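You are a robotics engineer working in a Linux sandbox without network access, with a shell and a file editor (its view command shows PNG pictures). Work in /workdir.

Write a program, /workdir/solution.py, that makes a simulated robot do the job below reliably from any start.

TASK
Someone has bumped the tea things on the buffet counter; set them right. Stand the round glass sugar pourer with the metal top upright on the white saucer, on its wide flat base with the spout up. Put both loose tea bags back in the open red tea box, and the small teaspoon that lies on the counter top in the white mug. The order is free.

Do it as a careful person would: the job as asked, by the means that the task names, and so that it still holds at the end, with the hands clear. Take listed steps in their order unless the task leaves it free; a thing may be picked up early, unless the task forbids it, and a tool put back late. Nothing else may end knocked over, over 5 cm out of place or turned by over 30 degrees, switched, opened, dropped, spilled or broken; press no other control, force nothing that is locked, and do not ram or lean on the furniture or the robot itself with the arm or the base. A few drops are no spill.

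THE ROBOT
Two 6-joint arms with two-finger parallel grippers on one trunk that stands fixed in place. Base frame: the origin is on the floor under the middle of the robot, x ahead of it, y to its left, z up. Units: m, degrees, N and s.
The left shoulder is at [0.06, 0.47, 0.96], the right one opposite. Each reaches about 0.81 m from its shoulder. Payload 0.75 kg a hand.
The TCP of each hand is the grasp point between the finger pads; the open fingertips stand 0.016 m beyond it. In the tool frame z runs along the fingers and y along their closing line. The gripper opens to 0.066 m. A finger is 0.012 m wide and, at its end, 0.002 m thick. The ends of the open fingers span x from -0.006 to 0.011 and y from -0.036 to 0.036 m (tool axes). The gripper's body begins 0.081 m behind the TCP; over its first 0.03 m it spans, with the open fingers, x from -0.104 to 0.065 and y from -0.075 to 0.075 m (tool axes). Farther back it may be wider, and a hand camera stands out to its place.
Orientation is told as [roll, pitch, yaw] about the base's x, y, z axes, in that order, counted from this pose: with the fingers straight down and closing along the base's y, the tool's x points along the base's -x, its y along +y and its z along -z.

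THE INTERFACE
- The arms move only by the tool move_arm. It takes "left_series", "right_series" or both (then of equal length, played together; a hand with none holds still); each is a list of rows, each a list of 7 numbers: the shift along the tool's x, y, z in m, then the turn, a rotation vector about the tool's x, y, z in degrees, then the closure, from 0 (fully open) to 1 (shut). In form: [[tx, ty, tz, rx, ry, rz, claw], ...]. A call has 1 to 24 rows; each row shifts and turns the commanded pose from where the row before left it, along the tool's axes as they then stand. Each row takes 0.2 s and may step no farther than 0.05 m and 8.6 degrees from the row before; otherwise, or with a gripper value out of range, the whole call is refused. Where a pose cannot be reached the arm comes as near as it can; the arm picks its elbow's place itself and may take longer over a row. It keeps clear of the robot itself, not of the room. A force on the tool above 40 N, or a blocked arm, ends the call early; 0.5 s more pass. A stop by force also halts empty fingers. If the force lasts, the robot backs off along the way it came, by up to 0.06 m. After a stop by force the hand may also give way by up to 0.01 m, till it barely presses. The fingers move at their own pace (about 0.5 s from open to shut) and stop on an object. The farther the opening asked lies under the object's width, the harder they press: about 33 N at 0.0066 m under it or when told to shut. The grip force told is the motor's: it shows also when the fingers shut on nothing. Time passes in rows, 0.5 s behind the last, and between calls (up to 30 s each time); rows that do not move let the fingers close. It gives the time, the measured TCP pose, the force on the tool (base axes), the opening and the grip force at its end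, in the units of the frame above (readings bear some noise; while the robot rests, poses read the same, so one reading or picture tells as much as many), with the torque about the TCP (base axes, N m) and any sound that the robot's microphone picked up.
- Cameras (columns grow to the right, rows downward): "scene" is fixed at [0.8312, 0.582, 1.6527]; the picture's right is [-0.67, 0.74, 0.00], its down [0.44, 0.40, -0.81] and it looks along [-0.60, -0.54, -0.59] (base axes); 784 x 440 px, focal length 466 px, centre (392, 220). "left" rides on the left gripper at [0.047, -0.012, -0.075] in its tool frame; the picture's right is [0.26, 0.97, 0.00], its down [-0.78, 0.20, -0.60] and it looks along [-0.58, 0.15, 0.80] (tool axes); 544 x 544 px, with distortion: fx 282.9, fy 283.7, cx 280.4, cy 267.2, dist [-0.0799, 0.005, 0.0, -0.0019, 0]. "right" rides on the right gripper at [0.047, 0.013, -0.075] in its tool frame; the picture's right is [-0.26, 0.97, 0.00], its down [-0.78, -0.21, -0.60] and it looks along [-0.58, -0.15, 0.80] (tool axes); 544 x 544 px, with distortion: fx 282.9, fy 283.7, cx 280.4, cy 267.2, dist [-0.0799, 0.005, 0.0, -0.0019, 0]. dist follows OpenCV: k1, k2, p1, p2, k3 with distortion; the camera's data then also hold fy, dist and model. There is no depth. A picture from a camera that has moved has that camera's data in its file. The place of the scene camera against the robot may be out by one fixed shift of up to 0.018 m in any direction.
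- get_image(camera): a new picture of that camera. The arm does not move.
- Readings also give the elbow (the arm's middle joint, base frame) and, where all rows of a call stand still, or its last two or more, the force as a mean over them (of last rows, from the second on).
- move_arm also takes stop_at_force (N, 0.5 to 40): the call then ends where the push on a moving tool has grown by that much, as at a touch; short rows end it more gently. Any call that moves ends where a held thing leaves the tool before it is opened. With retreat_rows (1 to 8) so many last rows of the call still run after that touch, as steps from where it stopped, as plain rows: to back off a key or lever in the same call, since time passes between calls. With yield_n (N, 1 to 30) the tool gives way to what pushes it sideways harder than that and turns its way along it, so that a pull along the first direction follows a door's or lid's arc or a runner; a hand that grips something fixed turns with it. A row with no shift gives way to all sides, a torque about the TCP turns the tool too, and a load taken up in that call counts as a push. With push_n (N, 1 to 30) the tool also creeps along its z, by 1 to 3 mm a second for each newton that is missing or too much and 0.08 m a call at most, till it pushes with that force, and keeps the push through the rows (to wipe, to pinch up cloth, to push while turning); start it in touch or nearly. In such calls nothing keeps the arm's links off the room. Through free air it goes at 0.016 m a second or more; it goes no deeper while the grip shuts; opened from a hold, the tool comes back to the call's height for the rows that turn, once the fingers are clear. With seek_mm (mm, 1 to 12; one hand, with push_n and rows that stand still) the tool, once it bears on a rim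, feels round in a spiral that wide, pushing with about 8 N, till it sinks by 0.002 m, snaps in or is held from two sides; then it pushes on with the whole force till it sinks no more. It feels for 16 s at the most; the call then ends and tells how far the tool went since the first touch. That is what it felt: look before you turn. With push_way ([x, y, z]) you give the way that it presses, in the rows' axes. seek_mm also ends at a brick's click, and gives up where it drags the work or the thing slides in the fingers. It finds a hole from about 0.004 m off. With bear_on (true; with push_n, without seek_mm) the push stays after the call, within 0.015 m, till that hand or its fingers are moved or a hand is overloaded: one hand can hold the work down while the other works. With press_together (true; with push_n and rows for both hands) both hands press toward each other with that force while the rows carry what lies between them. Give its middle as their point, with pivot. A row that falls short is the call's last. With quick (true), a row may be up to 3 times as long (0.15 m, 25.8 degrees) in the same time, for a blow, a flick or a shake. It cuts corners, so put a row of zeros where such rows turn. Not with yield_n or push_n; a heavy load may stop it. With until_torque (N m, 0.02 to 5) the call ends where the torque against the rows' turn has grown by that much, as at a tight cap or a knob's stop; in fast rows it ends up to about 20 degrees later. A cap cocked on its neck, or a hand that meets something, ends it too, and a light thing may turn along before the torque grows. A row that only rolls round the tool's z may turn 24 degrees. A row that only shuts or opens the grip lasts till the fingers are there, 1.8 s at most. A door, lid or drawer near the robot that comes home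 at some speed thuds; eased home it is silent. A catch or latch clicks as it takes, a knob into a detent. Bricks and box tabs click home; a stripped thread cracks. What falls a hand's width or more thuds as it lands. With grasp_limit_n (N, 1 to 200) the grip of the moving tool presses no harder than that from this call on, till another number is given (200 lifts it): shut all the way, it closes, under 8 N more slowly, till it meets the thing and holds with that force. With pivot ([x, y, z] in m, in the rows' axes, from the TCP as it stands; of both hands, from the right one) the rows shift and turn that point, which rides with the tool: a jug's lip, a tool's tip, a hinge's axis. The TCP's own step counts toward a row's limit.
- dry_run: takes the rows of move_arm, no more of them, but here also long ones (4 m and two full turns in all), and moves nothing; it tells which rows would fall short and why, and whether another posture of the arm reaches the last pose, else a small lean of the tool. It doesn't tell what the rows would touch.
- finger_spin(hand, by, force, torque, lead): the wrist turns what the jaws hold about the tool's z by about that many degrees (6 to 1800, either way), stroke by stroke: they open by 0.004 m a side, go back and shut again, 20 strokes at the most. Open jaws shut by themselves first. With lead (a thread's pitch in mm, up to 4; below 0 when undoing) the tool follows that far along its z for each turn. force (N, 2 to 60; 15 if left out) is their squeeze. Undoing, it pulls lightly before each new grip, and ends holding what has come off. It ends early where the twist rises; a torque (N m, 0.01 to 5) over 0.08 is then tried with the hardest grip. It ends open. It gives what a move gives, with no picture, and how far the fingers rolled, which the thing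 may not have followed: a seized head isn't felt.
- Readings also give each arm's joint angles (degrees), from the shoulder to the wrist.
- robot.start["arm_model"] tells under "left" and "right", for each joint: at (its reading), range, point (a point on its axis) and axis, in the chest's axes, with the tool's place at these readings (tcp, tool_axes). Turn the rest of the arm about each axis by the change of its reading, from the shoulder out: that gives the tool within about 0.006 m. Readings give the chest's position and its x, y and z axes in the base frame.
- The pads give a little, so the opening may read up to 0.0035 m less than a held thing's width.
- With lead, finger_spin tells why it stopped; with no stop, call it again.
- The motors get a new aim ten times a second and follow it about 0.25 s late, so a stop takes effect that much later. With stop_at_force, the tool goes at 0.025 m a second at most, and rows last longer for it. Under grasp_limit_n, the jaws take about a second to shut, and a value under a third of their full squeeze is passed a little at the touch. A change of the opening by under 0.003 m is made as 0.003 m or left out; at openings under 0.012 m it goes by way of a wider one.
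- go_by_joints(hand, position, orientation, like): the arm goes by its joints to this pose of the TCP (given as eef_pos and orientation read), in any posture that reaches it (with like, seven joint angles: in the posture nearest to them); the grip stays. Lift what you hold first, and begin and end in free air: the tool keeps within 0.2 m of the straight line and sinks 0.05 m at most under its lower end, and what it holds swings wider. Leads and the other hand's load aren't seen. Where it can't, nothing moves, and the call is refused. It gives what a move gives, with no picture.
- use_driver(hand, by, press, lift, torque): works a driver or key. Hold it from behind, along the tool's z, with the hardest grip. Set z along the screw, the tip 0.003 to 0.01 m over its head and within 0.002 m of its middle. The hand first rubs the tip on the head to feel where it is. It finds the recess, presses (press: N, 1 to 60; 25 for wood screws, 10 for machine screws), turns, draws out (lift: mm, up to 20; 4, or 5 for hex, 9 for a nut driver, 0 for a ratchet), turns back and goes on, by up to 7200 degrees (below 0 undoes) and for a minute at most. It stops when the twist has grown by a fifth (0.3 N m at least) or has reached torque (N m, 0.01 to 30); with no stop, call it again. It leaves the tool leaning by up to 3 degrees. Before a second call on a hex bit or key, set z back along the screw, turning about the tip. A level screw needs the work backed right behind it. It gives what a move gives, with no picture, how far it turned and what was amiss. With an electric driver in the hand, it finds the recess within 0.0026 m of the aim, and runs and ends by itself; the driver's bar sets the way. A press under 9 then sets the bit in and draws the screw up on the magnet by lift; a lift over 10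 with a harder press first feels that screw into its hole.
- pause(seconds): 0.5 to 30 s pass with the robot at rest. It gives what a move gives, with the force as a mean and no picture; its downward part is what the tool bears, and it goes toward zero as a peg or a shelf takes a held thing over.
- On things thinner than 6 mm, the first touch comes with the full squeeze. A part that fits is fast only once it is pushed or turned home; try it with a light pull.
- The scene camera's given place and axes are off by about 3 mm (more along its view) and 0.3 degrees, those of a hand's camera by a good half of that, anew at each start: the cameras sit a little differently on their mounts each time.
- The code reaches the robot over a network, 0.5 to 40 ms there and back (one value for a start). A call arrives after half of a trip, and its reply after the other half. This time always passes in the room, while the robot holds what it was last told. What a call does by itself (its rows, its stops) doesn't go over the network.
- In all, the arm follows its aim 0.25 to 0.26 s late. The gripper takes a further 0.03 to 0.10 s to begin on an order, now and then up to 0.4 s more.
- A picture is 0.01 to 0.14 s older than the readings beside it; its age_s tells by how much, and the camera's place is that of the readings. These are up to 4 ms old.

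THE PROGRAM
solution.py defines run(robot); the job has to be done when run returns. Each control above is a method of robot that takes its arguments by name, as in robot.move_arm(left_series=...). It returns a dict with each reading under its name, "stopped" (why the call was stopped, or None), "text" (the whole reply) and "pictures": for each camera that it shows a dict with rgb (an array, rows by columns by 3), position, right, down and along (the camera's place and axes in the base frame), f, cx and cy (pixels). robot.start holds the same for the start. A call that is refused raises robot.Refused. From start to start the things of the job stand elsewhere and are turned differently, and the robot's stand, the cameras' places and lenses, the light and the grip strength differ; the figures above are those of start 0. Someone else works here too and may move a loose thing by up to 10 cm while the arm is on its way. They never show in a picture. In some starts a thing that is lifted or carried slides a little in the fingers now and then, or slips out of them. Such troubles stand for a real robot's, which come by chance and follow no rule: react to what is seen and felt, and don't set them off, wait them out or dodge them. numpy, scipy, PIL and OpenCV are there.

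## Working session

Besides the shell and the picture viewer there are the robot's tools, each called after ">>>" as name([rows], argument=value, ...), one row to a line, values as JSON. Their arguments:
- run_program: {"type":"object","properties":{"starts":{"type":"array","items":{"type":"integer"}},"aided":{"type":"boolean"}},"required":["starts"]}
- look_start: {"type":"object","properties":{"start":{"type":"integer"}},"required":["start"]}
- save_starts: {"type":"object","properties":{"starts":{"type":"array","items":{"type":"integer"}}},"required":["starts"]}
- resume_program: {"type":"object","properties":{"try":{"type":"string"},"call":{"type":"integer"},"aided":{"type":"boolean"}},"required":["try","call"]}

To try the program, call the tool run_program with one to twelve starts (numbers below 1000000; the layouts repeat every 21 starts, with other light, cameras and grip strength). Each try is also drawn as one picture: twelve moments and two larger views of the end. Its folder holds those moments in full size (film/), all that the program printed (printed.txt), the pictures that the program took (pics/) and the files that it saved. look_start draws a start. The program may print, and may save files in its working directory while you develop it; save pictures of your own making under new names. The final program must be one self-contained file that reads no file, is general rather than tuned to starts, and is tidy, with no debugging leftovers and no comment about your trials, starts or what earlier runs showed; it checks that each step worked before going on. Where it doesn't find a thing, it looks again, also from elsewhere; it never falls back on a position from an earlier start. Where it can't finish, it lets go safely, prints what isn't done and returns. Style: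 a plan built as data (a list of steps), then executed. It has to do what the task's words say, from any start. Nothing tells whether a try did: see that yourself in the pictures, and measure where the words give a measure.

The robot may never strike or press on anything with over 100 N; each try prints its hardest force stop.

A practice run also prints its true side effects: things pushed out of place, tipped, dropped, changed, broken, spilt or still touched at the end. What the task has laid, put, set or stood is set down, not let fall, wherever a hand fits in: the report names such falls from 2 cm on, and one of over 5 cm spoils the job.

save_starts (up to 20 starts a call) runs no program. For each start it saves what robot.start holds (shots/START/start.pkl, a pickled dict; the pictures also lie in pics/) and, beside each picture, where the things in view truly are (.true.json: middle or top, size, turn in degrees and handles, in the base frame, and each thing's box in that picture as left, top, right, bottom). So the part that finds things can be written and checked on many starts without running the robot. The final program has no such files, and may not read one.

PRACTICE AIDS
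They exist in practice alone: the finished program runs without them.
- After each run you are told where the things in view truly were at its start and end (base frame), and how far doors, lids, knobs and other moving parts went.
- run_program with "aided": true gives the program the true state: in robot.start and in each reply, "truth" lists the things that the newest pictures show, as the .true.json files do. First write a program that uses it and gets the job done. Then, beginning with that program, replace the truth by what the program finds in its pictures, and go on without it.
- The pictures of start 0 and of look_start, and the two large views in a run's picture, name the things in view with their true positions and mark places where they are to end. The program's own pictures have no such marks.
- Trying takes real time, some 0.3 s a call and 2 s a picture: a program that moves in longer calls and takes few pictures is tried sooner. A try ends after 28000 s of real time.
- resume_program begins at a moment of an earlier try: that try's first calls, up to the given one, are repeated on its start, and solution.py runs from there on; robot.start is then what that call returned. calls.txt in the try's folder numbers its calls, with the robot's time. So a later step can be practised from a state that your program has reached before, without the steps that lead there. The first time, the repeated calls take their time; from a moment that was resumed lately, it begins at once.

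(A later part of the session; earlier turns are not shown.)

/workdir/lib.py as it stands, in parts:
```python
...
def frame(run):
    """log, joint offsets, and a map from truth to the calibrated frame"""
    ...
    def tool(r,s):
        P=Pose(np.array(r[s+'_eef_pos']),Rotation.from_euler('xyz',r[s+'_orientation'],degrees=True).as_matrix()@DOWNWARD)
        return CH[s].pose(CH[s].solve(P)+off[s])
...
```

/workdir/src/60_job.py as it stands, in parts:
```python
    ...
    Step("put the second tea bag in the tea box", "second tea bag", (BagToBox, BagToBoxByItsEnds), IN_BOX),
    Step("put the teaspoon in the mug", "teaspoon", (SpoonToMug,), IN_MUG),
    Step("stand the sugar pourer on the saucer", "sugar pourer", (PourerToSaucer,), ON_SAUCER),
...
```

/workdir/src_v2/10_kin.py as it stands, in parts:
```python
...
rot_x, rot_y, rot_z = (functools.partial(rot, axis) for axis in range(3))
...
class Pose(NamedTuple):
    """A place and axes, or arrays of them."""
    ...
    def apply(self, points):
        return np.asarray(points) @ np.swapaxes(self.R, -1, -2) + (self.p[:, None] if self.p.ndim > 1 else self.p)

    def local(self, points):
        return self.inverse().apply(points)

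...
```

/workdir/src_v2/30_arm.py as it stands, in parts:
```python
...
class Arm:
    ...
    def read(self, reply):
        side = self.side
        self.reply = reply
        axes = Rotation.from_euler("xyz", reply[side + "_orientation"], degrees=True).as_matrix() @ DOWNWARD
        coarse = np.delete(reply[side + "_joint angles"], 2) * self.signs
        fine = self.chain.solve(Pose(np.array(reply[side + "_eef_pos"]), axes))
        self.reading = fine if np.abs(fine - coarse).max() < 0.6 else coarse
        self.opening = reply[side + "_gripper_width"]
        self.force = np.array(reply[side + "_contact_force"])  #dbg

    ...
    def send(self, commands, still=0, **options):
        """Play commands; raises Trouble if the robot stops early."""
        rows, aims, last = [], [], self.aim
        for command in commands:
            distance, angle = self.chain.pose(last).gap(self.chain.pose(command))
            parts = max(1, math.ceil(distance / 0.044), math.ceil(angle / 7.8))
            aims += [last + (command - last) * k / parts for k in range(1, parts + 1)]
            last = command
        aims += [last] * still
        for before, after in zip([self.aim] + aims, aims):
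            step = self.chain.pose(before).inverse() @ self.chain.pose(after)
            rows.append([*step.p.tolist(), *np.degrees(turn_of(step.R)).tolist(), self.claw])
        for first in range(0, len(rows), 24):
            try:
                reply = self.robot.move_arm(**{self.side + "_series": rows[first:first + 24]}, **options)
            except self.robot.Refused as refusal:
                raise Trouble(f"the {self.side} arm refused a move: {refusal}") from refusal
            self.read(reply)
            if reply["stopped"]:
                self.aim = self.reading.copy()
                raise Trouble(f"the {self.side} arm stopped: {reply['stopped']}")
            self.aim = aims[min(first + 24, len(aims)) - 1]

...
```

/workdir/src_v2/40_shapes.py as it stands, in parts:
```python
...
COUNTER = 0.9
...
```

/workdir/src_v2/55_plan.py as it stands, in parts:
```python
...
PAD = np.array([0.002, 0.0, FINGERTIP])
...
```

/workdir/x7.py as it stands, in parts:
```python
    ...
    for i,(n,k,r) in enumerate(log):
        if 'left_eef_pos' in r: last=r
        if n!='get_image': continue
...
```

View /workdir/pics/m.png

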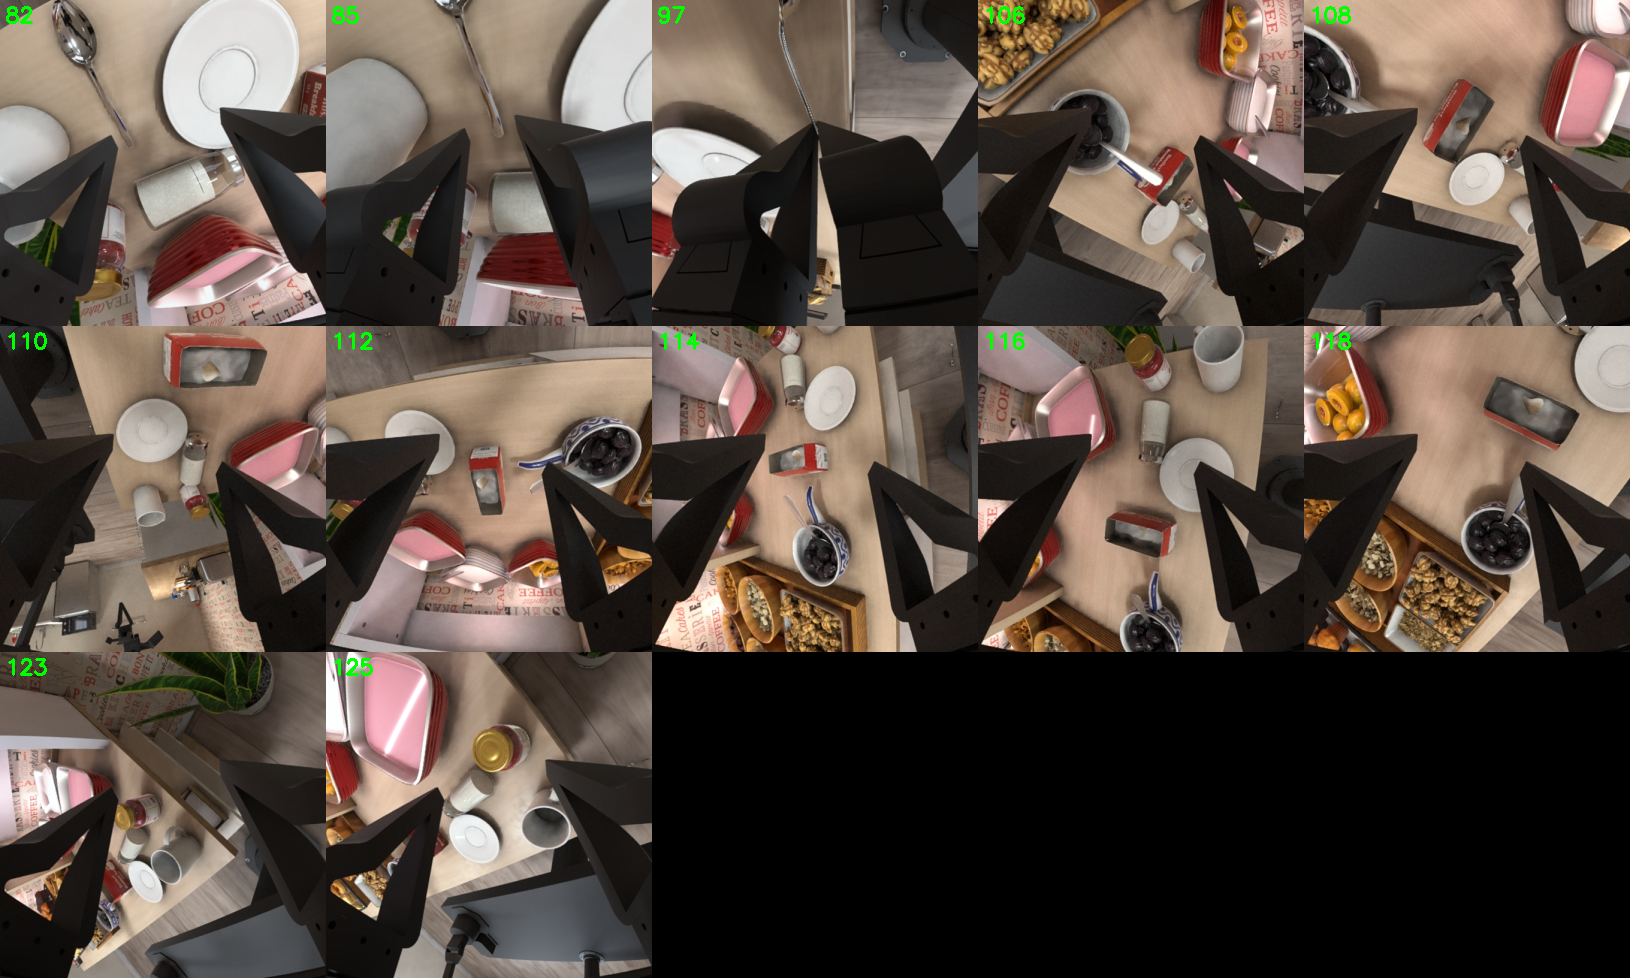

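```bash
cd /workdir && cat > x9.py <<'EOF'
exec(open('lib.py').read())
np.set_printoptions(precision=1)
rows=[]
for run in sorted(d.split('/')[-2] for d in glob.glob('runs/0[23]*/log.pkl')):
    if int(run[:3])<int(sys.argv[1]): continue
    try: log,tool,F=frame(run)
    except Exception: continue
    last=log[0][2]; sp=None; cur=None; claw={'left':0,'right':0}
    for i,(n,k,r) in enumerate(log):
        prev,sp0=last,sp
        if 'left_eef_pos' in r: last=r
        for t in r.get('truth') or []:
            if t['name']=='teaspoon': sp=t
        if n!='move_arm' or sp0 is None: continue
        s='left' if 'left_series' in k else 'right'; c0=claw[s]; claw[s]=k[s+'_series'][-1][6]; w=last[s+'_gripper_width']
        if claw[s]==1 and .78<c0<.82:
            P=tool(prev,s); S=F@Pose(np.array(sp0['centre']),rot_z(sp0.get('yaw',0))); pad=S.local(P.apply(PAD))*1000
            cur=dict(run=run[:3]+' '+run[9:],call=i,cant=np.degrees(np.arcsin(P.R[2,1])),tilt=np.degrees(np.arcsin(P.R[:,2]@S.R[:,0])),flip=int(P.R[:,0]@S.R[:,0]>0),along=pad[0],side=pad[1]*np.sign(P.R[:,1]@S.R[:,1])*np.sign(P.R[2,1]),z=(P.apply(PAD)[2]-COUNTER)*1000,pop=(tool(last,s).p-P.p)[2]*1000,w=w*1000,t0=sp0.get('tilt'),t=sp.get('tilt'),end='?'); rows.append(cur)
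        elif cur and cur['end']=='?':
            if claw[s]<1: cur['end']=f"open w{prev[s+'_gripper_width']*1000:.1f} z{sp0['centre'][2]:.3f} moved {np.linalg.norm(np.subtract(sp['centre'],sp0['centre']))*1000:.0f} t{sp.get('tilt')}"
            elif w<.0004: cur['end']=f"LOST +{i-cur['call']} moved {np.linalg.norm(np.subtract(sp['centre'],sp0['centre'])[:2])*1000:.0f}"
for c in sorted(rows,key=lambda c:abs(c['cant'])): print(c['run'],c['call'],'cant %.0f tilt %.0f f%d al %.0f side %.1f z %.1f pop %.1f w %.1f'%tuple(c[k] for k in('cant','tilt','flip','along','side','z','pop','w')),'t',c['t0'],c['t'],c['end'])
EOF
python3 x9.py 21
```

```text
024 2102 108 cant -0 tilt 32 f1 al -32 side -1.8 z 3.0 pop 0.4 w 6.6 t 0 0 open w6.6 z0.981 moved 16 t70
025 3158 91 cant -0 tilt 22 f1 al -31 side 0.9 z 3.6 pop 0.1 w 6.8 t 0 0 open w6.8 z0.978 moved 16 t66
031 7357 95 cant 0 tilt 21 f1 al -33 side 1.1 z 1.7 pop 1.1 w 7.0 t 0 0 open w7.0 z0.980 moved 19 t68
028 5258 90 cant 0 tilt 23 f1 al -30 side -2.3 z 4.2 pop 1.0 w 6.6 t 0 1 open w6.6 z0.981 moved 18 t68
027 4215 92 cant 0 tilt 30 f1 al -30 side 1.1 z 3.7 pop 0.1 w 7.0 t 0 0 open w6.7 z0.979 moved 16 t68
022 1058 100 cant -0 tilt 25 f0 al -27 side -0.3 z 3.7 pop 0.4 w 6.8 t 0 0 open w6.8 z0.982 moved 19 t66
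022 1070 273 cant -0 tilt -24 f1 al -42 side -1.0 z 6.7 pop -0.0 w 7.0 t 0 0 LOST +16 moved 108
022 1070 200 cant -0 tilt -24 f1 al -41 side 1.6 z 4.9 pop 0.5 w 7.0 t 0 1 open w7.0 z0.907 moved 1 t0
027 4213 156 cant 0 tilt 21 f1 al -33 side -4.9 z 0.1 pop 0.2 w 0.0 t 8 8 LOST +1 moved 0
027 4213 247 cant -0 tilt 24 f0 al -28 side 0.7 z 3.8 pop 1.3 w 0.0 t 8 8 LOST +1 moved 0
024 2107 96 cant -0 tilt 20 f1 al -29 side 2.5 z 3.3 pop -0.0 w 6.7 t 18 18 open w6.5 z0.975 moved 15 t65
027 4213 91 cant -0 tilt 24 f0 al -27 side 2.5 z 3.7 pop -0.0 w 6.8 t 0 0 LOST +3 moved 41
023 2113 88 cant -1 tilt 30 f1 al -32 side -2.2 z 4.3 pop 0.0 w 7.0 t 0 0 open w6.7 z0.976 moved 13 t72
027 4213 259 cant -1 tilt 26 f0 al -26 side 1.9 z 3.2 pop -0.1 w 0.0 t 8 8 LOST +1 moved 0
024 2111 93 cant -1 tilt 44 f0 al -32 side 2.1 z 6.6 pop 0.3 w 7.0 t 0 0 open w7.0 z0.982 moved 17 t69
025 3153 131 cant 1 tilt 36 f1 al -39 side -0.3 z 4.6 pop 0.1 w 7.5 t 0 1 open w7.5 z0.975 moved 14 t69
024 2106 170 cant -1 tilt 26 f0 al -30 side 2.8 z 4.4 pop 0.4 w 1.2 t 13 88 open w1.4 z0.984 moved 19 t99
027 4213 272 cant -1 tilt 26 f0 al -26 side 1.3 z 0.7 pop -0.1 w 6.7 t 8 6 open w6.5 z0.983 moved 16 t66
023 2115 87 cant -1 tilt 29 f1 al -32 side -1.1 z 3.9 pop -0.2 w 6.9 t 0 1 open w6.9 z0.975 moved 16 t64
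027 4213 142 cant -1 tilt 21 f1 al -32 side -2.8 z 2.3 pop -0.3 w 0.0 t 8 8 LOST +1 moved 0
024 2104 92 cant -1 tilt -10 f1 al -34 side 1.3 z 3.1 pop 0.0 w 6.8 t 0 1 open w6.8 z0.981 moved 14 t64
023 2102 199 cant 1 tilt 41 f0 al -44 side -2.3 z 4.6 pop 0.3 w 7.8 t 0 0 open w7.4 z0.986 moved 16 t77
025 3166 142 cant 2 tilt -13 f1 al -18 side -1.2 z 3.1 pop -0.4 w 5.9 t 176 177 open w5.9 z1.001 moved 26 t81
028 5255 169 cant -2 tilt 36 f1 al -39 side -3.4 z 3.8 pop -0.1 w 7.4 t 0 4 open w7.4 z0.981 moved 14 t70
027 4209 103 cant -2 tilt -32 f1 al 10 side 2.3 z 5.6 pop 0.5 w 4.6 t 18 7 open w4.3 z0.993 moved 26 t79
023 2110 97 cant 2 tilt 30 f0 al -32 side 0.0 z 4.8 pop 0.0 w 7.2 t 0 0 open w7.2 z0.982 moved 16 t69
027 4220 139 cant 2 tilt -27 f1 al -46 side -3.2 z 3.1 pop 0.1 w 7.2 t 5 5 open w7.2 z0.990 moved 35 t60
022 1055 168 cant -3 tilt 35 f1 al -38 side -2.2 z 5.2 pop -0.2 w 7.1 t 0 0 open w7.1 z0.980 moved 14 t68
025 3159 105 cant -3 tilt -34 f1 al 12 side 3.8 z 6.0 pop 0.3 w 4.4 t 18 6 open w4.1 z0.910 moved 3 t0
022 1067 275 cant -3 tilt -13 f1 al -48 side 1.4 z 4.5 pop -0.2 w 7.3 t 0 0 open w7.6 z0.974 moved 11 t66
025 3155 153 cant 3 tilt 39 f0 al -34 side -2.7 z 6.3 pop -0.1 w 7.0 t 0 0 open w7.0 z0.984 moved 17 t71
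024 1070 130 cant 3 tilt -27 f1 al -47 side -3.1 z 4.0 pop 0.0 w 7.0 t 5 5 open w7.0 z0.985 moved 25 t70
022 1059 185 cant 3 tilt 14 f0 al -38 side -0.2 z 3.6 pop -0.3 w 1.2 t 13 83 open w1.2 z0.912 moved 7 t13
031 7351 91 cant -3 tilt 27 f0 al -29 side 0.3 z 4.0 pop -0.1 w 7.0 t 0 0 open w6.6 z0.983 moved 20 t70
025 3151 90 cant -3 tilt 26 f0 al -32 side 1.1 z 3.5 pop 0.1 w 7.1 t 0 0 open w7.1 z0.978 moved 17 t68
023 2101 96 cant -3 tilt 27 f0 al -28 side -0.3 z 4.5 pop -0.1 w 6.7 t 0 0 open w6.5 z0.984 moved 20 t68
022 1059 90 cant -3 tilt -28 f1 al 14 side 3.4 z 5.1 pop 0.1 w 4.2 t 18 8 open w4.2 z0.910 moved 3 t5
027 4210 91 cant 3 tilt 24 f0 al -31 side -1.4 z 3.8 pop -0.1 w 7.0 t 0 1 open w6.4 z0.986 moved 19 t72
028 5270 132 cant 3 tilt -25 f1 al -47 side -1.2 z 4.4 pop 0.1 w 7.6 t 0 1 open w7.6 z0.989 moved 27 t68
022 1070 134 cant 3 tilt -27 f1 al -45 side -3.4 z 4.7 pop 0.1 w 7.0 t 5 5 open w7.0 z0.909 moved 2 t0
022 1064 155 cant -4 tilt -14 f1 al -49 side 1.2 z 3.7 pop 0.7 w 7.2 t 18 21 open w1.0 z0.944 moved 43 t13
025 3159 161 cant -4 tilt -4 f1 al -41 side 2.1 z 3.3 pop -0.0 w 7.4 t 0 2 open w7.4 z0.975 moved 12 t65
028 5269 147 cant 5 tilt 7 f0 al -41 side 0.8 z 3.2 pop 0.0 w 7.4 t 18 16 open w7.4 z0.977 moved 13 t67
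025 3166 87 cant 6 tilt 4 f0 al -40 side 1.6 z 3.7 pop 0.0 w 7.3 t 0 2 LOST +3 moved 18
022 1064 140 cant 7 tilt -19 f1 al -49 side -1.8 z 4.7 pop 0.7 w 1.8 t 18 85 open w1.8 z0.911 moved 11 t18
031 7369 145 cant 7 tilt 7 f0 al -36 side -1.0 z 3.2 pop 0.2 w 1.6 t 13 79 open w1.6 z0.975 moved 10 t98
031 7358 132 cant 8 tilt 39 f0 al -41 side 2.0 z 6.0 pop -0.0 w 7.3 t 5 5 open w7.3 z0.982 moved 16 t69
024 2106 104 cant 8 tilt -7 f1 al -39 side 1.7 z 2.8 pop 0.2 w 6.7 t 0 5 LOST +2 moved 2
028 5262 92 cant -9 tilt -5 f1 al -40 side 1.0 z 4.0 pop -0.4 w 7.0 t 0 3 open w7.0 z0.976 moved 10 t65
031 7362 98 cant -9 tilt -5 f1 al -41 side 2.1 z 2.8 pop -0.3 w 7.2 t 0 1 open w7.0 z0.978 moved 11 t67
022 1064 333 cant -9 tilt -7 f1 al -26 side 0.2 z 3.2 pop 0.0 w 6.2 t 5 5 open w6.2 z0.986 moved 21 t60
024 2112 91 cant -9 tilt -6 f1 al -41 side 2.1 z 3.4 pop -0.4 w 7.2 t 0 3 open w7.2 z0.975 moved 11 t66
022 1059 172 cant 9 tilt 13 f0 al -41 side -0.6 z 4.6 pop 3.2 w 2.0 t 13 44 open w2.0 z0.909 moved 4 t13
025 3150 88 cant -10 tilt 9 f1 al -33 side -0.1 z 2.4 pop -0.3 w 6.8 t 0 0 open w6.4 z0.978 moved 17 t63
024 2118 99 cant 11 tilt 16 f1 al -37 side 1.8 z 3.8 pop -0.0 w 6.8 t 0 0 open w6.8 z0.976 moved 14 t69
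028 5269 90 cant -11 tilt -14 f1 al -47 side -2.4 z 5.1 pop 6.2 w 1.2 t 0 74 open w1.2 z0.913 moved 17 t18
031 7368 92 cant 11 tilt 17 f1 al -33 side 0.7 z 4.8 pop -0.4 w 6.8 t 0 0 open w6.8 z0.977 moved 15 t70
023 2119 96 cant -11 tilt -12 f1 al -41 side 0.1 z 4.5 pop 8.4 w 0.0 t 0 41 LOST +1 moved 0
028 5268 89 cant 11 tilt 16 f1 al -37 side 1.3 z 4.3 pop 0.2 w 7.0 t 0 0 open w7.0 z0.977 moved 16 t69
031 7369 85 cant -12 tilt -12 f1 al -42 side 2.5 z 4.7 pop 5.2 w 1.6 t 0 74 open w1.6 z0.913 moved 11 t13
027 4217 111 cant 12 tilt -15 f1 al -45 side -3.0 z 5.2 pop -0.1 w 1.1 t 18 79 open w1.1 z0.978 moved 14 t98
027 4219 93 cant -12 tilt -13 f1 al -42 side 2.8 z 5.0 pop 0.5 w 7.3 t 18 17 open w7.3 z0.982 moved 39 t63
028 5259 92 cant 13 tilt 15 f1 al 0 side 2.0 z 2.9 pop -0.2 w 5.0 t 13 7 open w5.0 z0.987 moved 18 t65
031 7359 90 cant 13 tilt 15 f1 al 1 side -0.1 z 4.9 pop -0.3 w 4.8 t 5 5 open w4.8 z0.984 moved 15 t66
028 5264 87 cant -13 tilt -12 f1 al -35 side -0.3 z 5.3 pop 0.2 w 6.6 t 0 0 LOST +2 moved 14
031 7364 90 cant -13 tilt -11 f1 al -33 side -1.9 z 6.4 pop 2.5 w 1.5 t 0 74 open w1.5 z0.916 moved 1035 t172
022 1059 292 cant -13 tilt -28 f1 al -22 side 2.6 z 6.4 pop -0.7 w 6.0 t 18 18 open w6.0 z0.997 moved 32 t60
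022 1064 91 cant -13 tilt -13 f1 al -32 side 0.1 z 5.0 pop -0.0 w 6.6 t 0 0 open w1.4 z0.946 moved 49 t18
027 4214 99 cant -13 tilt -12 f1 al -31 side -0.0 z 4.8 pop -0.4 w 1.4 t 0 73 open w1.4 z0.988 moved 22 t59
022 1059 273 cant 13 tilt 12 f0 al -19 side 2.7 z 4.7 pop -0.9 w 1.6 t 13 72 open w1.6 z0.911 moved 6 t18
028 5264 139 cant -14 tilt -7 f1 al -38 side 1.0 z 4.8 pop -0.7 w 1.4 t 13 73 open w1.4 z0.980 moved 13 t98
022 1059 149 cant -14 tilt 9 f1 al -45 side 0.3 z 4.6 pop 3.3 w 4.0 t 13 13 LOST +1 moved 0
023 2119 111 cant -14 tilt -13 f1 al -36 side -2.9 z 5.0 pop 0.0 w 1.4 t 13 73 open w1.4 z0.987 moved 37 t121
025 3164 101 cant -14 tilt -13 f1 al -33 side -0.3 z 4.9 pop 0.9 w 6.5 t 0 0 open w1.5 z0.983 moved 16 t99
```

```bash
cd /workdir && ls && wc -l src/* && cat src/57_ways*
```

```text
a1.py
a10.py
a11.py
a2.py
a3.py
a4.py
a5.py
a6.py
a7.py
a8.py
a9.py
ba.py
build.sh
data
dev.py
dry.py
dsum.py
e1.py
e2.py
e3.py
e4.py
e5.py
e6.py
e7.py
e8.py
ed.py
ev.sh
exp.py
exp_fr.py
final.py
final_v2.py.txt
fv.py
head.py
im.py
im2.py
keep.py
kin.py
lib.py
mkdata.py
mock.py
mon.sh
mont.py
n.sh
o1.txt
o2.txt
old40.txt
par.sh
passive.py
pics
rd.py
rec.py
rp.py
runs
shots
sm.sh
solution.py
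src
src_old1
src_old2
src_old3
src_old4
src_old5
src_old6
src_v2
start0
summ.py
t1.py
t10.py
t11.py
t12.py
t13.py
t14.py
t2.py
t3.py
t4.py
t5.py
t6.py
t7.py
t8.py
t9.py
u1.py
u10.py
u2.py
u3.py
u4.py
u5.py
u6.py
u7.py
u8.py
u9.py
v1.py
v2.py
v3.py
v4.py
v5.py
v6.py
w1.py
w10.py
w2.py
w3.py
w4.py
w5.py
w6.py
w7.py
w8.py
w9.py
x1.py
x2.py
x2b.py
x3.py
x4.py
x5.py
x6.py
x7.py
x8.py
x9.py
xlib.py
    22 src/00_head.py
   113 src/10_kin.py
   208 src/20_cal.py
   215 src/30_arm.py
   138 src/40_shapes.py
   145 src/45_find.py
   132 src/50_room.py
   103 src/55_plan.py
   381 src/57_ways.py
   131 src/58_world.py
   367 src/60_job.py
  1955 total
# ---------------------------------------------------------------- ways to move the things

EASY = 8            # the cost below which no better plan is sought
REGRIP = 18         # the cost of laying a thing down on a free place and taking it anew
HOPELESS = 60       # the cost from which a plan is not tried without a new survey


class Transfer:
    """One arm taking a thing to a target. Subclasses turn a few numbers into the hand's poses to grip and to let go."""
    spin = 0                    # the turn from the thing's length to the tool's x
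    hover = 0.035               # how far before the grip the hand stops for a last look
    clearance = 0.001           # how far over the counter the fingertips close
    sink = 0.0                  # how far beyond its place the thing is lowered
    stretch = 12                # the stretching of the elbow that counts as one unit of cost
    freedom = FREE              # how far the loaded hand may turn for a look
    carried = True              # whether the thing has a way to go after it has been lifted

    def __init__(self, arm, thing, target, regrip):
        self.arm, self.thing, self.target, self.regrip = arm, thing, target, regrip
        self.cost = self.grip = self.release = None
        self.hold = None        # the thing's pose in the tool's axes, while it is held
        self.rest = None        # the pose in which it could be put down again
        self.wishes = []        # costs and poses, in the thing's axes, of the grips that a regrip should allow

    def holding(self):
        return self.hold is not None and self.widths[0] < self.arm.opening < self.widths[1]

    def feel(self):
        if not self.holding():
            raise Trouble(f"the {self.thing.name} has slipped out")

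    def load(self):
        return self.hold.apply(self.outline)

    def over_target(self):
        return self.hold is not None and np.linalg.norm(((self.arm.tool @ self.hold).p - self.target.pose.p)[:2]) < 0.06

    def grip_pose(self, height=0.0):
        tool = self.grips(*self.grip)[0]
        return tool.moved(height * way_in(tool))

    def height(self):
        """How far the hand is over its grip."""
        grip = self.grip_pose()
        return (self.arm.tool.p - grip.p) @ way_in(grip)

    def release_pose(self, height=0.0):
        return self.releases(self.hold, *self.release)[0].moved(height * UP)

    def flat_grips(self, along, tilt, cant, opening, flip):
        """Hand poses with the fingertips on the counter, on both sides of a flat thing."""
        heading = self.thing.pose.R @ rot_z(self.spin)
        axes = heading @ rot_x(cant) @ rot_y(tilt) @ DOWNWARD @ rot_z(flip)
        tools = Pose(self.thing.pose.p + np.multiply.outer(along, heading[:, 0]) - axes @ PAD, axes)
        lowest = tools.apply(fingers(opening))[..., 2].min(-1)
        return tools.moved(np.multiply.outer(self.thing.pose.p[2] - lowest, UP))

    def lowered(self, x, y, axes, height):
        """Poses of the thing over places of the target, with its lowest point at given heights."""
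        places = np.stack([x, y, 0 * x], -1)
        lowest = Pose(0 * places, axes).apply(self.outline)[..., 2].min(-1)
        return Pose(self.target.pose.apply(places) + np.multiply.outer(height - lowest, UP), axes)

    def strain(self, *tools):
        """The cost of going through some poses in turn; high where a joint would have to whirl round."""
        q = np.array([self.arm.chain.solve(poses) for poses in tools])
        return strain(self.arm, q, self.stretch).max(0) + (np.abs(np.diff(q, axis=0)).max((0, -1), initial=0) / 45) ** 2

    def travel(self, start, tools):
        return np.abs(self.arm.chain.solve(tools) - self.arm.chain.solve(start)).max(-1) / 150

    def grip_cost(self, space, flip, numbers):
        tools, opening, cost = self.grips(*numbers, flip)
        above = tools.moved(0.04 * way_in(tools))
        gaps = np.minimum(hand_gaps(space, tools, opening), hand_gaps(space, above, opening))
        for bad in self.thing.bad_grips:
            unlike = ((tools.R - bad.R) ** 2).sum((-1, -2)) / 0.4 + ((tools.p - bad.p) ** 2).sum(-1) / 0.002
            cost = cost + 12 * np.exp(-unlike)
        return cost + crowding(gaps) + self.strain(tools, above)

    def release_cost(self, space, start, hold, numbers):
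        tools, hold, cost = self.releases(hold, *numbers)
        gaps = hand_gaps(space, tools, self.let_go, hold.apply(self.outline) if self.inside else None)
        return cost + crowding(gaps) + self.strain(tools, tools.moved(self.entry * UP)) + self.travel(start, tools)

    def plan_grip(self, space):
        """Find the cheapest grip, whatever follows it."""
        grips = {flip: cheapest(functools.partial(self.grip_cost, space, flip), self.grip_bounds) for flip in (0, 180)}
        self.cost, self.grip = min((cost, (*grip, flip)) for flip, (cost, grip) in grips.items())

    def plan(self, space):
        """Find the cheapest grip with the release that it allows, or one to lay the thing down for a better grip."""
        count = len(self.grip_bounds)

        def total(flip, numbers):
            tools = self.grips(*numbers[:count], flip)[0]
            return (self.grip_cost(space, flip, numbers[:count])
                    + self.release_cost(space, tools, tools.inverse() @ self.thing.pose, numbers[count:]))

        self.plan_grip(space)
        if self.cost > 2 * HOPELESS:
            return self
        plans = []
        for flip, bounds in itertools.product((0, 180), self.release_bounds):
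            cost, both = cheapest(functools.partial(total, flip), self.grip_bounds + bounds, rounds=60)
            plans.append((cost, (*both[:count], flip), tuple(both[count:])))
        if min(plans)[0] > self.cost + self.regrip:
            self.wishes = list(self.best_grips(space))
            self.regrip += max(0, min(cost for cost, _ in self.wishes) - EASY)
        self.cost, self.grip, self.release = min(*plans, (self.cost + self.regrip, self.grip, min(plans)[2]))
        return self

    def best_grips(self, space):
        """The grips that would suit the target best if the thing lay handy: their costs and poses in its axes."""
        count, back = len(self.grip_bounds), self.thing.pose.inverse()

        def total(flip, numbers):
            tools, _, cost = self.grips(*numbers[:count], flip)
            return cost + self.release_cost(space, self.arm.tool, (back @ tools).inverse(), numbers[count:])

        for flip, bounds in itertools.product((0, 180), self.release_bounds):
            cost, both = cheapest(functools.partial(total, flip), self.grip_bounds + bounds, rounds=30)
            yield cost, back @ self.grips(*both[:count], flip)[0]

    def plan_release(self, space):
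        """Find the cheapest release of the thing as it is held; returns its cost."""
        cost = functools.partial(self.release_cost, space, self.arm.tool, self.hold)
        plans = [cheapest(cost, bounds, self.release) for bounds in self.release_bounds]
        cost, self.release = min(plans, key=operator.itemgetter(0))
        return cost

    def free_place(self, space):
        """The hand's pose to put the thing down on the counter, with room around it and for the next grip."""
        def poses(x, y, yaw):
            return Pose(self.rest.p + np.stack([x, y, 0 * x], -1), rot_z(yaw) @ self.rest.R) @ self.hold.inverse()

        def hand_cost(tools, opening):
            return crowding(hand_gaps(space, tools, opening)) + self.strain(tools, tools.moved(0.03 * UP))

        def cost(numbers):
            tools = poses(*numbers)
            outline = tools.apply(self.load())
            inland = space.corner.local(outline)[..., :2].min(-1) + 0.015
            wishes = [cost + hand_cost(tools @ self.hold @ grip, self.let_go + 0.01) for cost, grip in self.wishes]
            return (crowding((np.minimum(space.gaps(outline), inland) - 0.015) / 2) + hand_cost(tools, self.let_go)
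                    + np.min(wishes or [0], 0).clip(0, 40) + ((numbers.T / [0.07, 0.07, 70]) ** 2).sum(1))

        return poses(*cheapest(cost, [(-0.15, 0.15), (-0.15, 0.15), (-120, 120)])[1])

    def close(self, height):
        """Shut the fingers on the thing; where they catch on something, a little higher."""
        for lift in (0.0015, 0.003, 0.0045, None):
            self.arm.shut(self.force)
            if self.arm.opening < self.widths[1] or lift is None:
                break
            note('  stalled',self.arm.opening)  #dbg
            self.arm.go_through(self.grip_pose(height + lift), speed=0.1)
        self.hold = self.arm.tool.inverse() @ self.thing.pose

    def lift(self, space):
        """Draw the thing out from under whatever overhangs it and away from the counter's edge, and raise it."""
        start, way = self.arm.tool, way_in(self.arm.tool)
        shifts = np.concatenate([ring(length, 0, 12) for length in (0, 0.01, 0.02, 0.035, 0.05)])
        ends, halfway = (Pose(start.p + share * shifts, np.tile(start.R, (len(shifts), 1, 1))) for share in (1, 0.5))
        cost = (crowding(hand_gaps(space, ends, self.arm.opening, self.load()) + 0.003)
                + crowding(hand_gaps(space, halfway, self.arm.opening)) + self.strain(ends.moved(0.04 * way))
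                + 30 * space.risk(ends.apply(self.load())).mean(1) + np.linalg.norm(shifts, axis=1) / 0.008)
        clear = ends.pick(cost.argmin()).moved(0.002 * way)
        if cost.argmin()>12: note('  escape',clear.p-start.p,cost.min(),cost[0])  #dbg
        self.rest = Pose(self.thing.pose.p * [1, 1, 0] + UP * (COUNTER + 0.003), self.thing.pose.R)
        self.arm.go_through(clear, clear.moved(0.04 * way), speed=0.3)

    def prepare(self):
        """Get ready for the last way down."""


class BagToBox(Transfer):
    """The soft bag is pinched across its width and lowered into the box."""
    widths, force, let_go, entry, inside = (0.001, 0.012), 15, 0.05, 0.065, True
    outline = np.concatenate([elements(rectangle(0.028, 0.012, z), 0.008)[0] for z in (0.001, 0.013)]
                             + [rectangle(0.024, 0.008, -0.009)])       # its free end may droop
    grip_bounds = [(-0.0135, 0.0135), (-45, 45), (-4, 4), (0.05, FULL_OPENING)]
    release_bounds = [[(-0.03, 0.03), (-0.012, 0.012), (0.022, 0.042), yaw, tilt, (-45, 45)]
                      for yaw in ((-140, -40), (40, 140)) for tilt in ((-85, -40), (40, 85))]

    def grips(self, along, tilt, cant, opening, flip):
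        cost = (along / 0.025) ** 2 + (tilt / 50) ** 2 + (cant / 2.5) ** 2 + (FULL_OPENING - opening) / 0.01
        return self.flat_grips(along, tilt, cant, opening, flip), opening, cost

    def releases(self, hold, x, y, drop, yaw, tilt, cant):
        axes = self.target.pose.R @ rot_z(yaw) @ rot_x(cant) @ rot_y(tilt) @ rot_z(-self.spin)
        bags = self.lowered(x, y, axes, BOX_FLOOR + drop)
        return bags @ hold.inverse(), hold, (bags.p[..., 2] - COUNTER - 0.055) / 0.005


class BagToBoxByItsEnds(BagToBox):
    let_go, spin = 0.062, 90
    outline = np.concatenate([elements(rectangle(0.018, 0.022, z), 0.008)[0] for z in (0.001, 0.016)])
    grip_bounds = [(-0.002, 0.002), (-45, 45), (-4, 4), (FULL_OPENING, FULL_OPENING)]

    def grips(self, *numbers):
        tools, opening, cost = super().grips(*numbers)
        return tools, opening, cost + 8

    def best_grips(self, space):
        return BagToBox(self.arm, self.thing, self.target, self.regrip).best_grips(space)


class SpoonToMug(Transfer):
    """The spoon is taken by its handle and stood in the mug, bowl first."""
    widths, force, let_go, entry, inside = (0.0005, 0.014), 30, 0.02, 0.1, True
    clearance = 0.0005
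    outline = np.r_[spoon_bowl(1, 0.008, 10), elements(SPOON_BACK, 0.008)[0]]
    grip_bounds = [(-0.045, 0.015), (-50, 50), (-14, 14), (0.016, 0.03)]
    release_bounds = [[(-0.018, 0.018), (-0.018, 0.018), (0.004, 0.03), (yaw - 80, yaw + 80), (-25, 25), (-25, 25)]
                      for yaw in (-120, 0, 120)]

    def grips(self, along, tilt, cant, opening, flip):
        cost = ((along + 0.025) / 0.02) ** 2 + (tilt / 50) ** 2 + (cant / 8) ** 2 + (0.03 - opening) / 0.01
        return self.flat_grips(along, tilt, cant, opening, flip), opening, cost

    def releases(self, hold, x, y, drop, yaw, tilt, cant):
        """The bowl goes to x and y. A handle that has rolled onto its flat side leaves the bowl's place in doubt."""
        spoons = self.lowered(x, y, rot_z(yaw) @ rot_x(cant) @ rot_y(90 + tilt), MUG_FLOOR + drop)
        spoons = spoons.moved(-spoons.R @ [0.055, 0, 0.006] * [1, 1, 0])
        rolled = self.hold is not None and self.arm.opening < 0.003
        return spoons @ hold.inverse(), hold, (drop / 0.005 + (np.maximum(drop - 0.015, 0) / 0.004) ** 2
                                               + (np.hypot(x, y) / 0.012) ** 2 + REGRIP * rolled)

    def close(self, height):
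        """Canted fingers leave the counter as they close, so the hand follows them down before the last bit."""
        wide = self.grip
        self.grip = (*wide[:3], 0.01, wide[4])
        self.arm.set_opening(0.013, still=2)
        self.arm.go_through(self.grip_pose(height), speed=0.1)
        super().close(height)
        self.grip = wide


class PourerToSaucer(Transfer):
    """The pourer is held lightly by its neck, so that it swings upright under its own weight, and carried firmly."""
    widths, force, let_go, entry, inside = (0.047, 0.061), 6, FULL_OPENING, 0.032, False
    hover, clearance, sink, stretch, freedom = 0.045, 0.0, 0.003, 7, (25, 3, 3)
    outline = np.concatenate([ring(radius, z, 12) for radius, z in ((0.034, -POURER_END), (0.032, -0.035), (0.03, 0))])
    grip_bounds = [(0.043, 0.056), (-60, 60), (-48, 48), (0.003, 0.013), (-90, 90)]
    swing_bounds = [(0.008, 0.05), (-0.1, 0.1), (-0.1, 0.1), (-60, 60), (-80, 80)]
    tilts = np.arange(-60, 61, 5)
    drift = 0.0     # how far it has moved toward the camera's side of the fingers by swinging up

    def grips(self, along, tilt, cant, depth, yaw, flip):
        pourer = self.thing.pose
        heading = rot_z(yaw) if pourer.R[2, 2] > 0.7 else rot_z(bearing(pourer.R[:, 2])) @ rot_x(cant)
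        neck = Pose(pourer.apply(np.multiply.outer(along, UP)), heading @ rot_y(tilt) @ DOWNWARD @ rot_z(flip))
        tools = neck @ LEVEL.moved(np.multiply.outer(depth, UP) - PAD)
        palm = pourer.local(tools.apply(PALM))
        beside = np.hypot(palm[..., 0], palm[..., 1]) - np.interp(palm[..., 2], (-POURER_END, 0.05), (0.034, 0.026))
        gaps = np.concatenate([np.maximum(beside, np.abs(palm[..., 2]) - POURER_END) - 0.002,
                               tools.apply(fingers(FULL_OPENING))[..., 2] - COUNTER + 0.008], -1)
        too_low = np.maximum(0.043 - pourer.local(neck.p + neck.R[..., 2] * np.asarray(depth)[..., None])[..., 2], 0)
        return tools, FULL_OPENING, (crowding(gaps) + (tilt / 50) ** 2 + (cant / 20) ** 2 + (too_low / 0.004) ** 2
                                     + ((along - 0.047) / 0.008) ** 2 + ((0.013 - depth) / 0.006) ** 2)

    @staticmethod
    def pivot(hold):
        """Where the fingers cross the pourer's axis: how far along it, and the point in the tool's axes."""
        along = ((PAD - hold.p) * hold.R[..., 2]).sum(-1)
        return along, hold.p + hold.R[..., 2] * along[..., None]

    def hanging(self, hold, base, yaw, tilt):
        """Poses of the hand, and of the pourer in it, when that hangs with its base at a place.

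        In fingers that crossed it askew, it slides down as it comes straight."""
        pourer = UPRIGHT_POURER.rest.moved(base)
        along, pivot = self.pivot(hold)
        along = along + 0.017 * np.abs(hold.R[..., 1, 2])
        neck = Pose(pourer.p + np.multiply.outer(along, UP), rot_z(yaw) @ rot_y(tilt) @ DOWNWARD)
        tools = neck @ LEVEL.moved(-pivot)
        return tools, tools.inverse() @ pourer

    def releases(self, hold, yaw, tilt):
        aim = self.target.pose.p + rot_z(yaw) @ [self.drift, 0, SAUCER_WELL]
        return *self.hanging(hold, aim, yaw, tilt), (tilt / 60) ** 2

    def swing(self, start, out, x, y, tilt, turned):
        """The hand's poses as it backs out along the fingers, then levels, turns and rises; and the hold after that."""
        yaw, cant = bearing(start.R[..., 1]) - 90, np.degrees(np.arcsin(start.R[..., 2, 1]))
        leaning = rot_x(-cant) @ rot_z(-yaw) @ start.R @ DOWNWARD
        lean = np.degrees(np.arctan2(leaning[..., 0, 2], leaning[..., 0, 0]))
        base = np.stack([self.thing.pose.p[0] + x, self.thing.pose.p[1] + y, COUNTER + 0.038 + 0 * x], -1)
        end, hold = self.hanging(start.inverse() @ self.thing.pose, base, yaw + turned, tilt)
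        first = start.p + out[..., None] * way_in(start)
        return [Pose(first + (end.p - first) * share,
                     rot_z(yaw + turned * share) @ rot_x(cant * max(0, 1 - 1.5 * share))
                     @ rot_y(lean + (tilt - lean) * share) @ DOWNWARD) for share in np.linspace(0, 1, 5)], hold

    def trailing(self, start, tools):
        """Points on the pourer's axis while its base slides over the counter toward the place under its neck."""
        along, pivot = self.pivot(start.inverse() @ self.thing.pose)
        neck, length = (tools @ LEVEL.moved(pivot)).p, along + POURER_END
        rise = np.clip((neck[..., 2] - COUNTER) / np.hypot(length, 0.034), 0, 1)
        slope = np.where(rise < 1, np.arcsin(rise) - np.arctan2(0.034, length), np.pi / 2)[..., None]
        side = np.sign(np.cross(start.R[..., 1], UP) @ self.thing.pose.R[:, 2])[..., None]
        axis = side * unit(np.cross(tools.R[..., 1], UP)) * np.cos(slope) + way_in(tools) * np.sin(slope)
        return neck[:, None] - axis[:, None] * np.array([[0.03], [0.06], [0.09]])

    def ending(self, space, start):
        """For each tilt of the hand, the cost of setting the pourer on the saucer with it."""
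        yaws, tilts = np.meshgrid(np.arange(-180, 180, 10), self.tilts)
        costs = self.release_cost(space, start, start.inverse() @ self.thing.pose, (yaws.ravel(), tilts.ravel()))
        return np.minimum(costs.reshape(yaws.shape).min(1), self.regrip)

    def swing_cost(self, space, start, ending, numbers):
        way, hold = self.swing(start, *numbers)
        rubbing = [np.maximum(0.035 - space.gaps(self.trailing(start, tools)).min(-1), 0) / 0.004 for tools in way[1:]]
        return (sum(crowding(hand_gaps(space, tools, FULL_OPENING - 0.01)) for tools in way) / 2
                + np.square(rubbing).sum(0) + crowding(space.gaps((way[-1] @ hold).apply(self.outline)))
                + self.strain(*way) + np.interp(numbers[3], self.tilts, ending)
                + ((numbers.T / [0.05, 0.05, 0.05, 200, 60]) ** 2).sum(1))

    def plan(self, space):
        """Find the cheapest grip, with the swing that it allows."""
        count = len(self.grip_bounds)

        def total(flip, ending, numbers):
            return (self.grip_cost(space, flip, numbers[:count])
                    + self.swing_cost(space, self.grips(*numbers[:count], flip)[0], ending, numbers[count:]))

        plans = []
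        for flip in (0, 180):
            grip = cheapest(functools.partial(self.grip_cost, space, flip), self.grip_bounds)[1]
            tool = self.grips(*grip, flip)[0]
            ending = self.ending(space, tool)
            swing = cheapest(functools.partial(self.swing_cost, space, tool, ending), self.swing_bounds, rounds=20)[1]
            cost, both = cheapest(functools.partial(total, flip, ending), self.grip_bounds + self.swing_bounds,
                                  np.r_[grip, swing], rounds=60)
            plans.append((cost, (*both[:count], flip)))
        self.cost, self.grip = min(plans)
        return self

    def lift(self, space):
        start = self.arm.tool
        cost = functools.partial(self.swing_cost, space, start, self.ending(space, start))
        numbers = cheapest(cost, self.swing_bounds)[1]
        way, self.hold = self.swing(start, *numbers)
        note('  swing',numbers,'elbow',[int(self.arm.chain.solve(t)[2]) for t in [start]+way])  #dbg
        self.drift = 0.0045 if self.thing.shape is POURER else 0.0
        self.thing.shape = UPRIGHT_POURER
        self.rest = UPRIGHT_POURER.rest.moved((way[-1] @ self.hold).p * [1, 1, 0] + UP * COUNTER)
        self.release_bounds = [[(yaw - 80, yaw + 80), (numbers[3] - 3, numbers[3] + 3)] for yaw in (-120, 0, 120)]
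        self.arm.go_through(*way, speed=0.25)
        self.arm.send([], still=5)
        self.arm.shut(20)

    def prepare(self):
        self.arm.shut(self.force)


class PourerToWell(PourerToSaucer):
    """A pourer that stands off the saucer's middle is gripped firmly, barely lifted, and shifted into the well."""
    force, sink, entry, carried = 20, 0.004, 0.008, False

    def askew(self, tools):
        """The direction in which the base may stick out on the saucer's slope, less what the fingers straighten."""
        outward = unit((self.thing.pose.p - self.target.pose.p) * [1, 1, 0])
        return np.cross(tools.R[..., 1], np.cross(outward, tools.R[..., 1]))

    def grips(self, *numbers):
        tools, opening, cost = super().grips(*numbers)
        return tools, opening, cost + 3 * (self.askew(tools) ** 2).sum(-1)

    def plan(self, space):
        self.plan_grip(space)
        return self

    def release_pose(self, height=0.0):
        aim = self.target.pose.p + UP * (SAUCER_WELL + height) - 0.004 * self.askew(self.grip_pose())
        return UPRIGHT_POURER.rest.moved(aim) @ self.hold.inverse()

    def lift(self, space):
        self.arm.go_through(self.arm.tool.moved(self.entry * UP), self.release_pose(self.entry), speed=0.12)
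        self.arm.settle(self.release_pose(self.entry))
```

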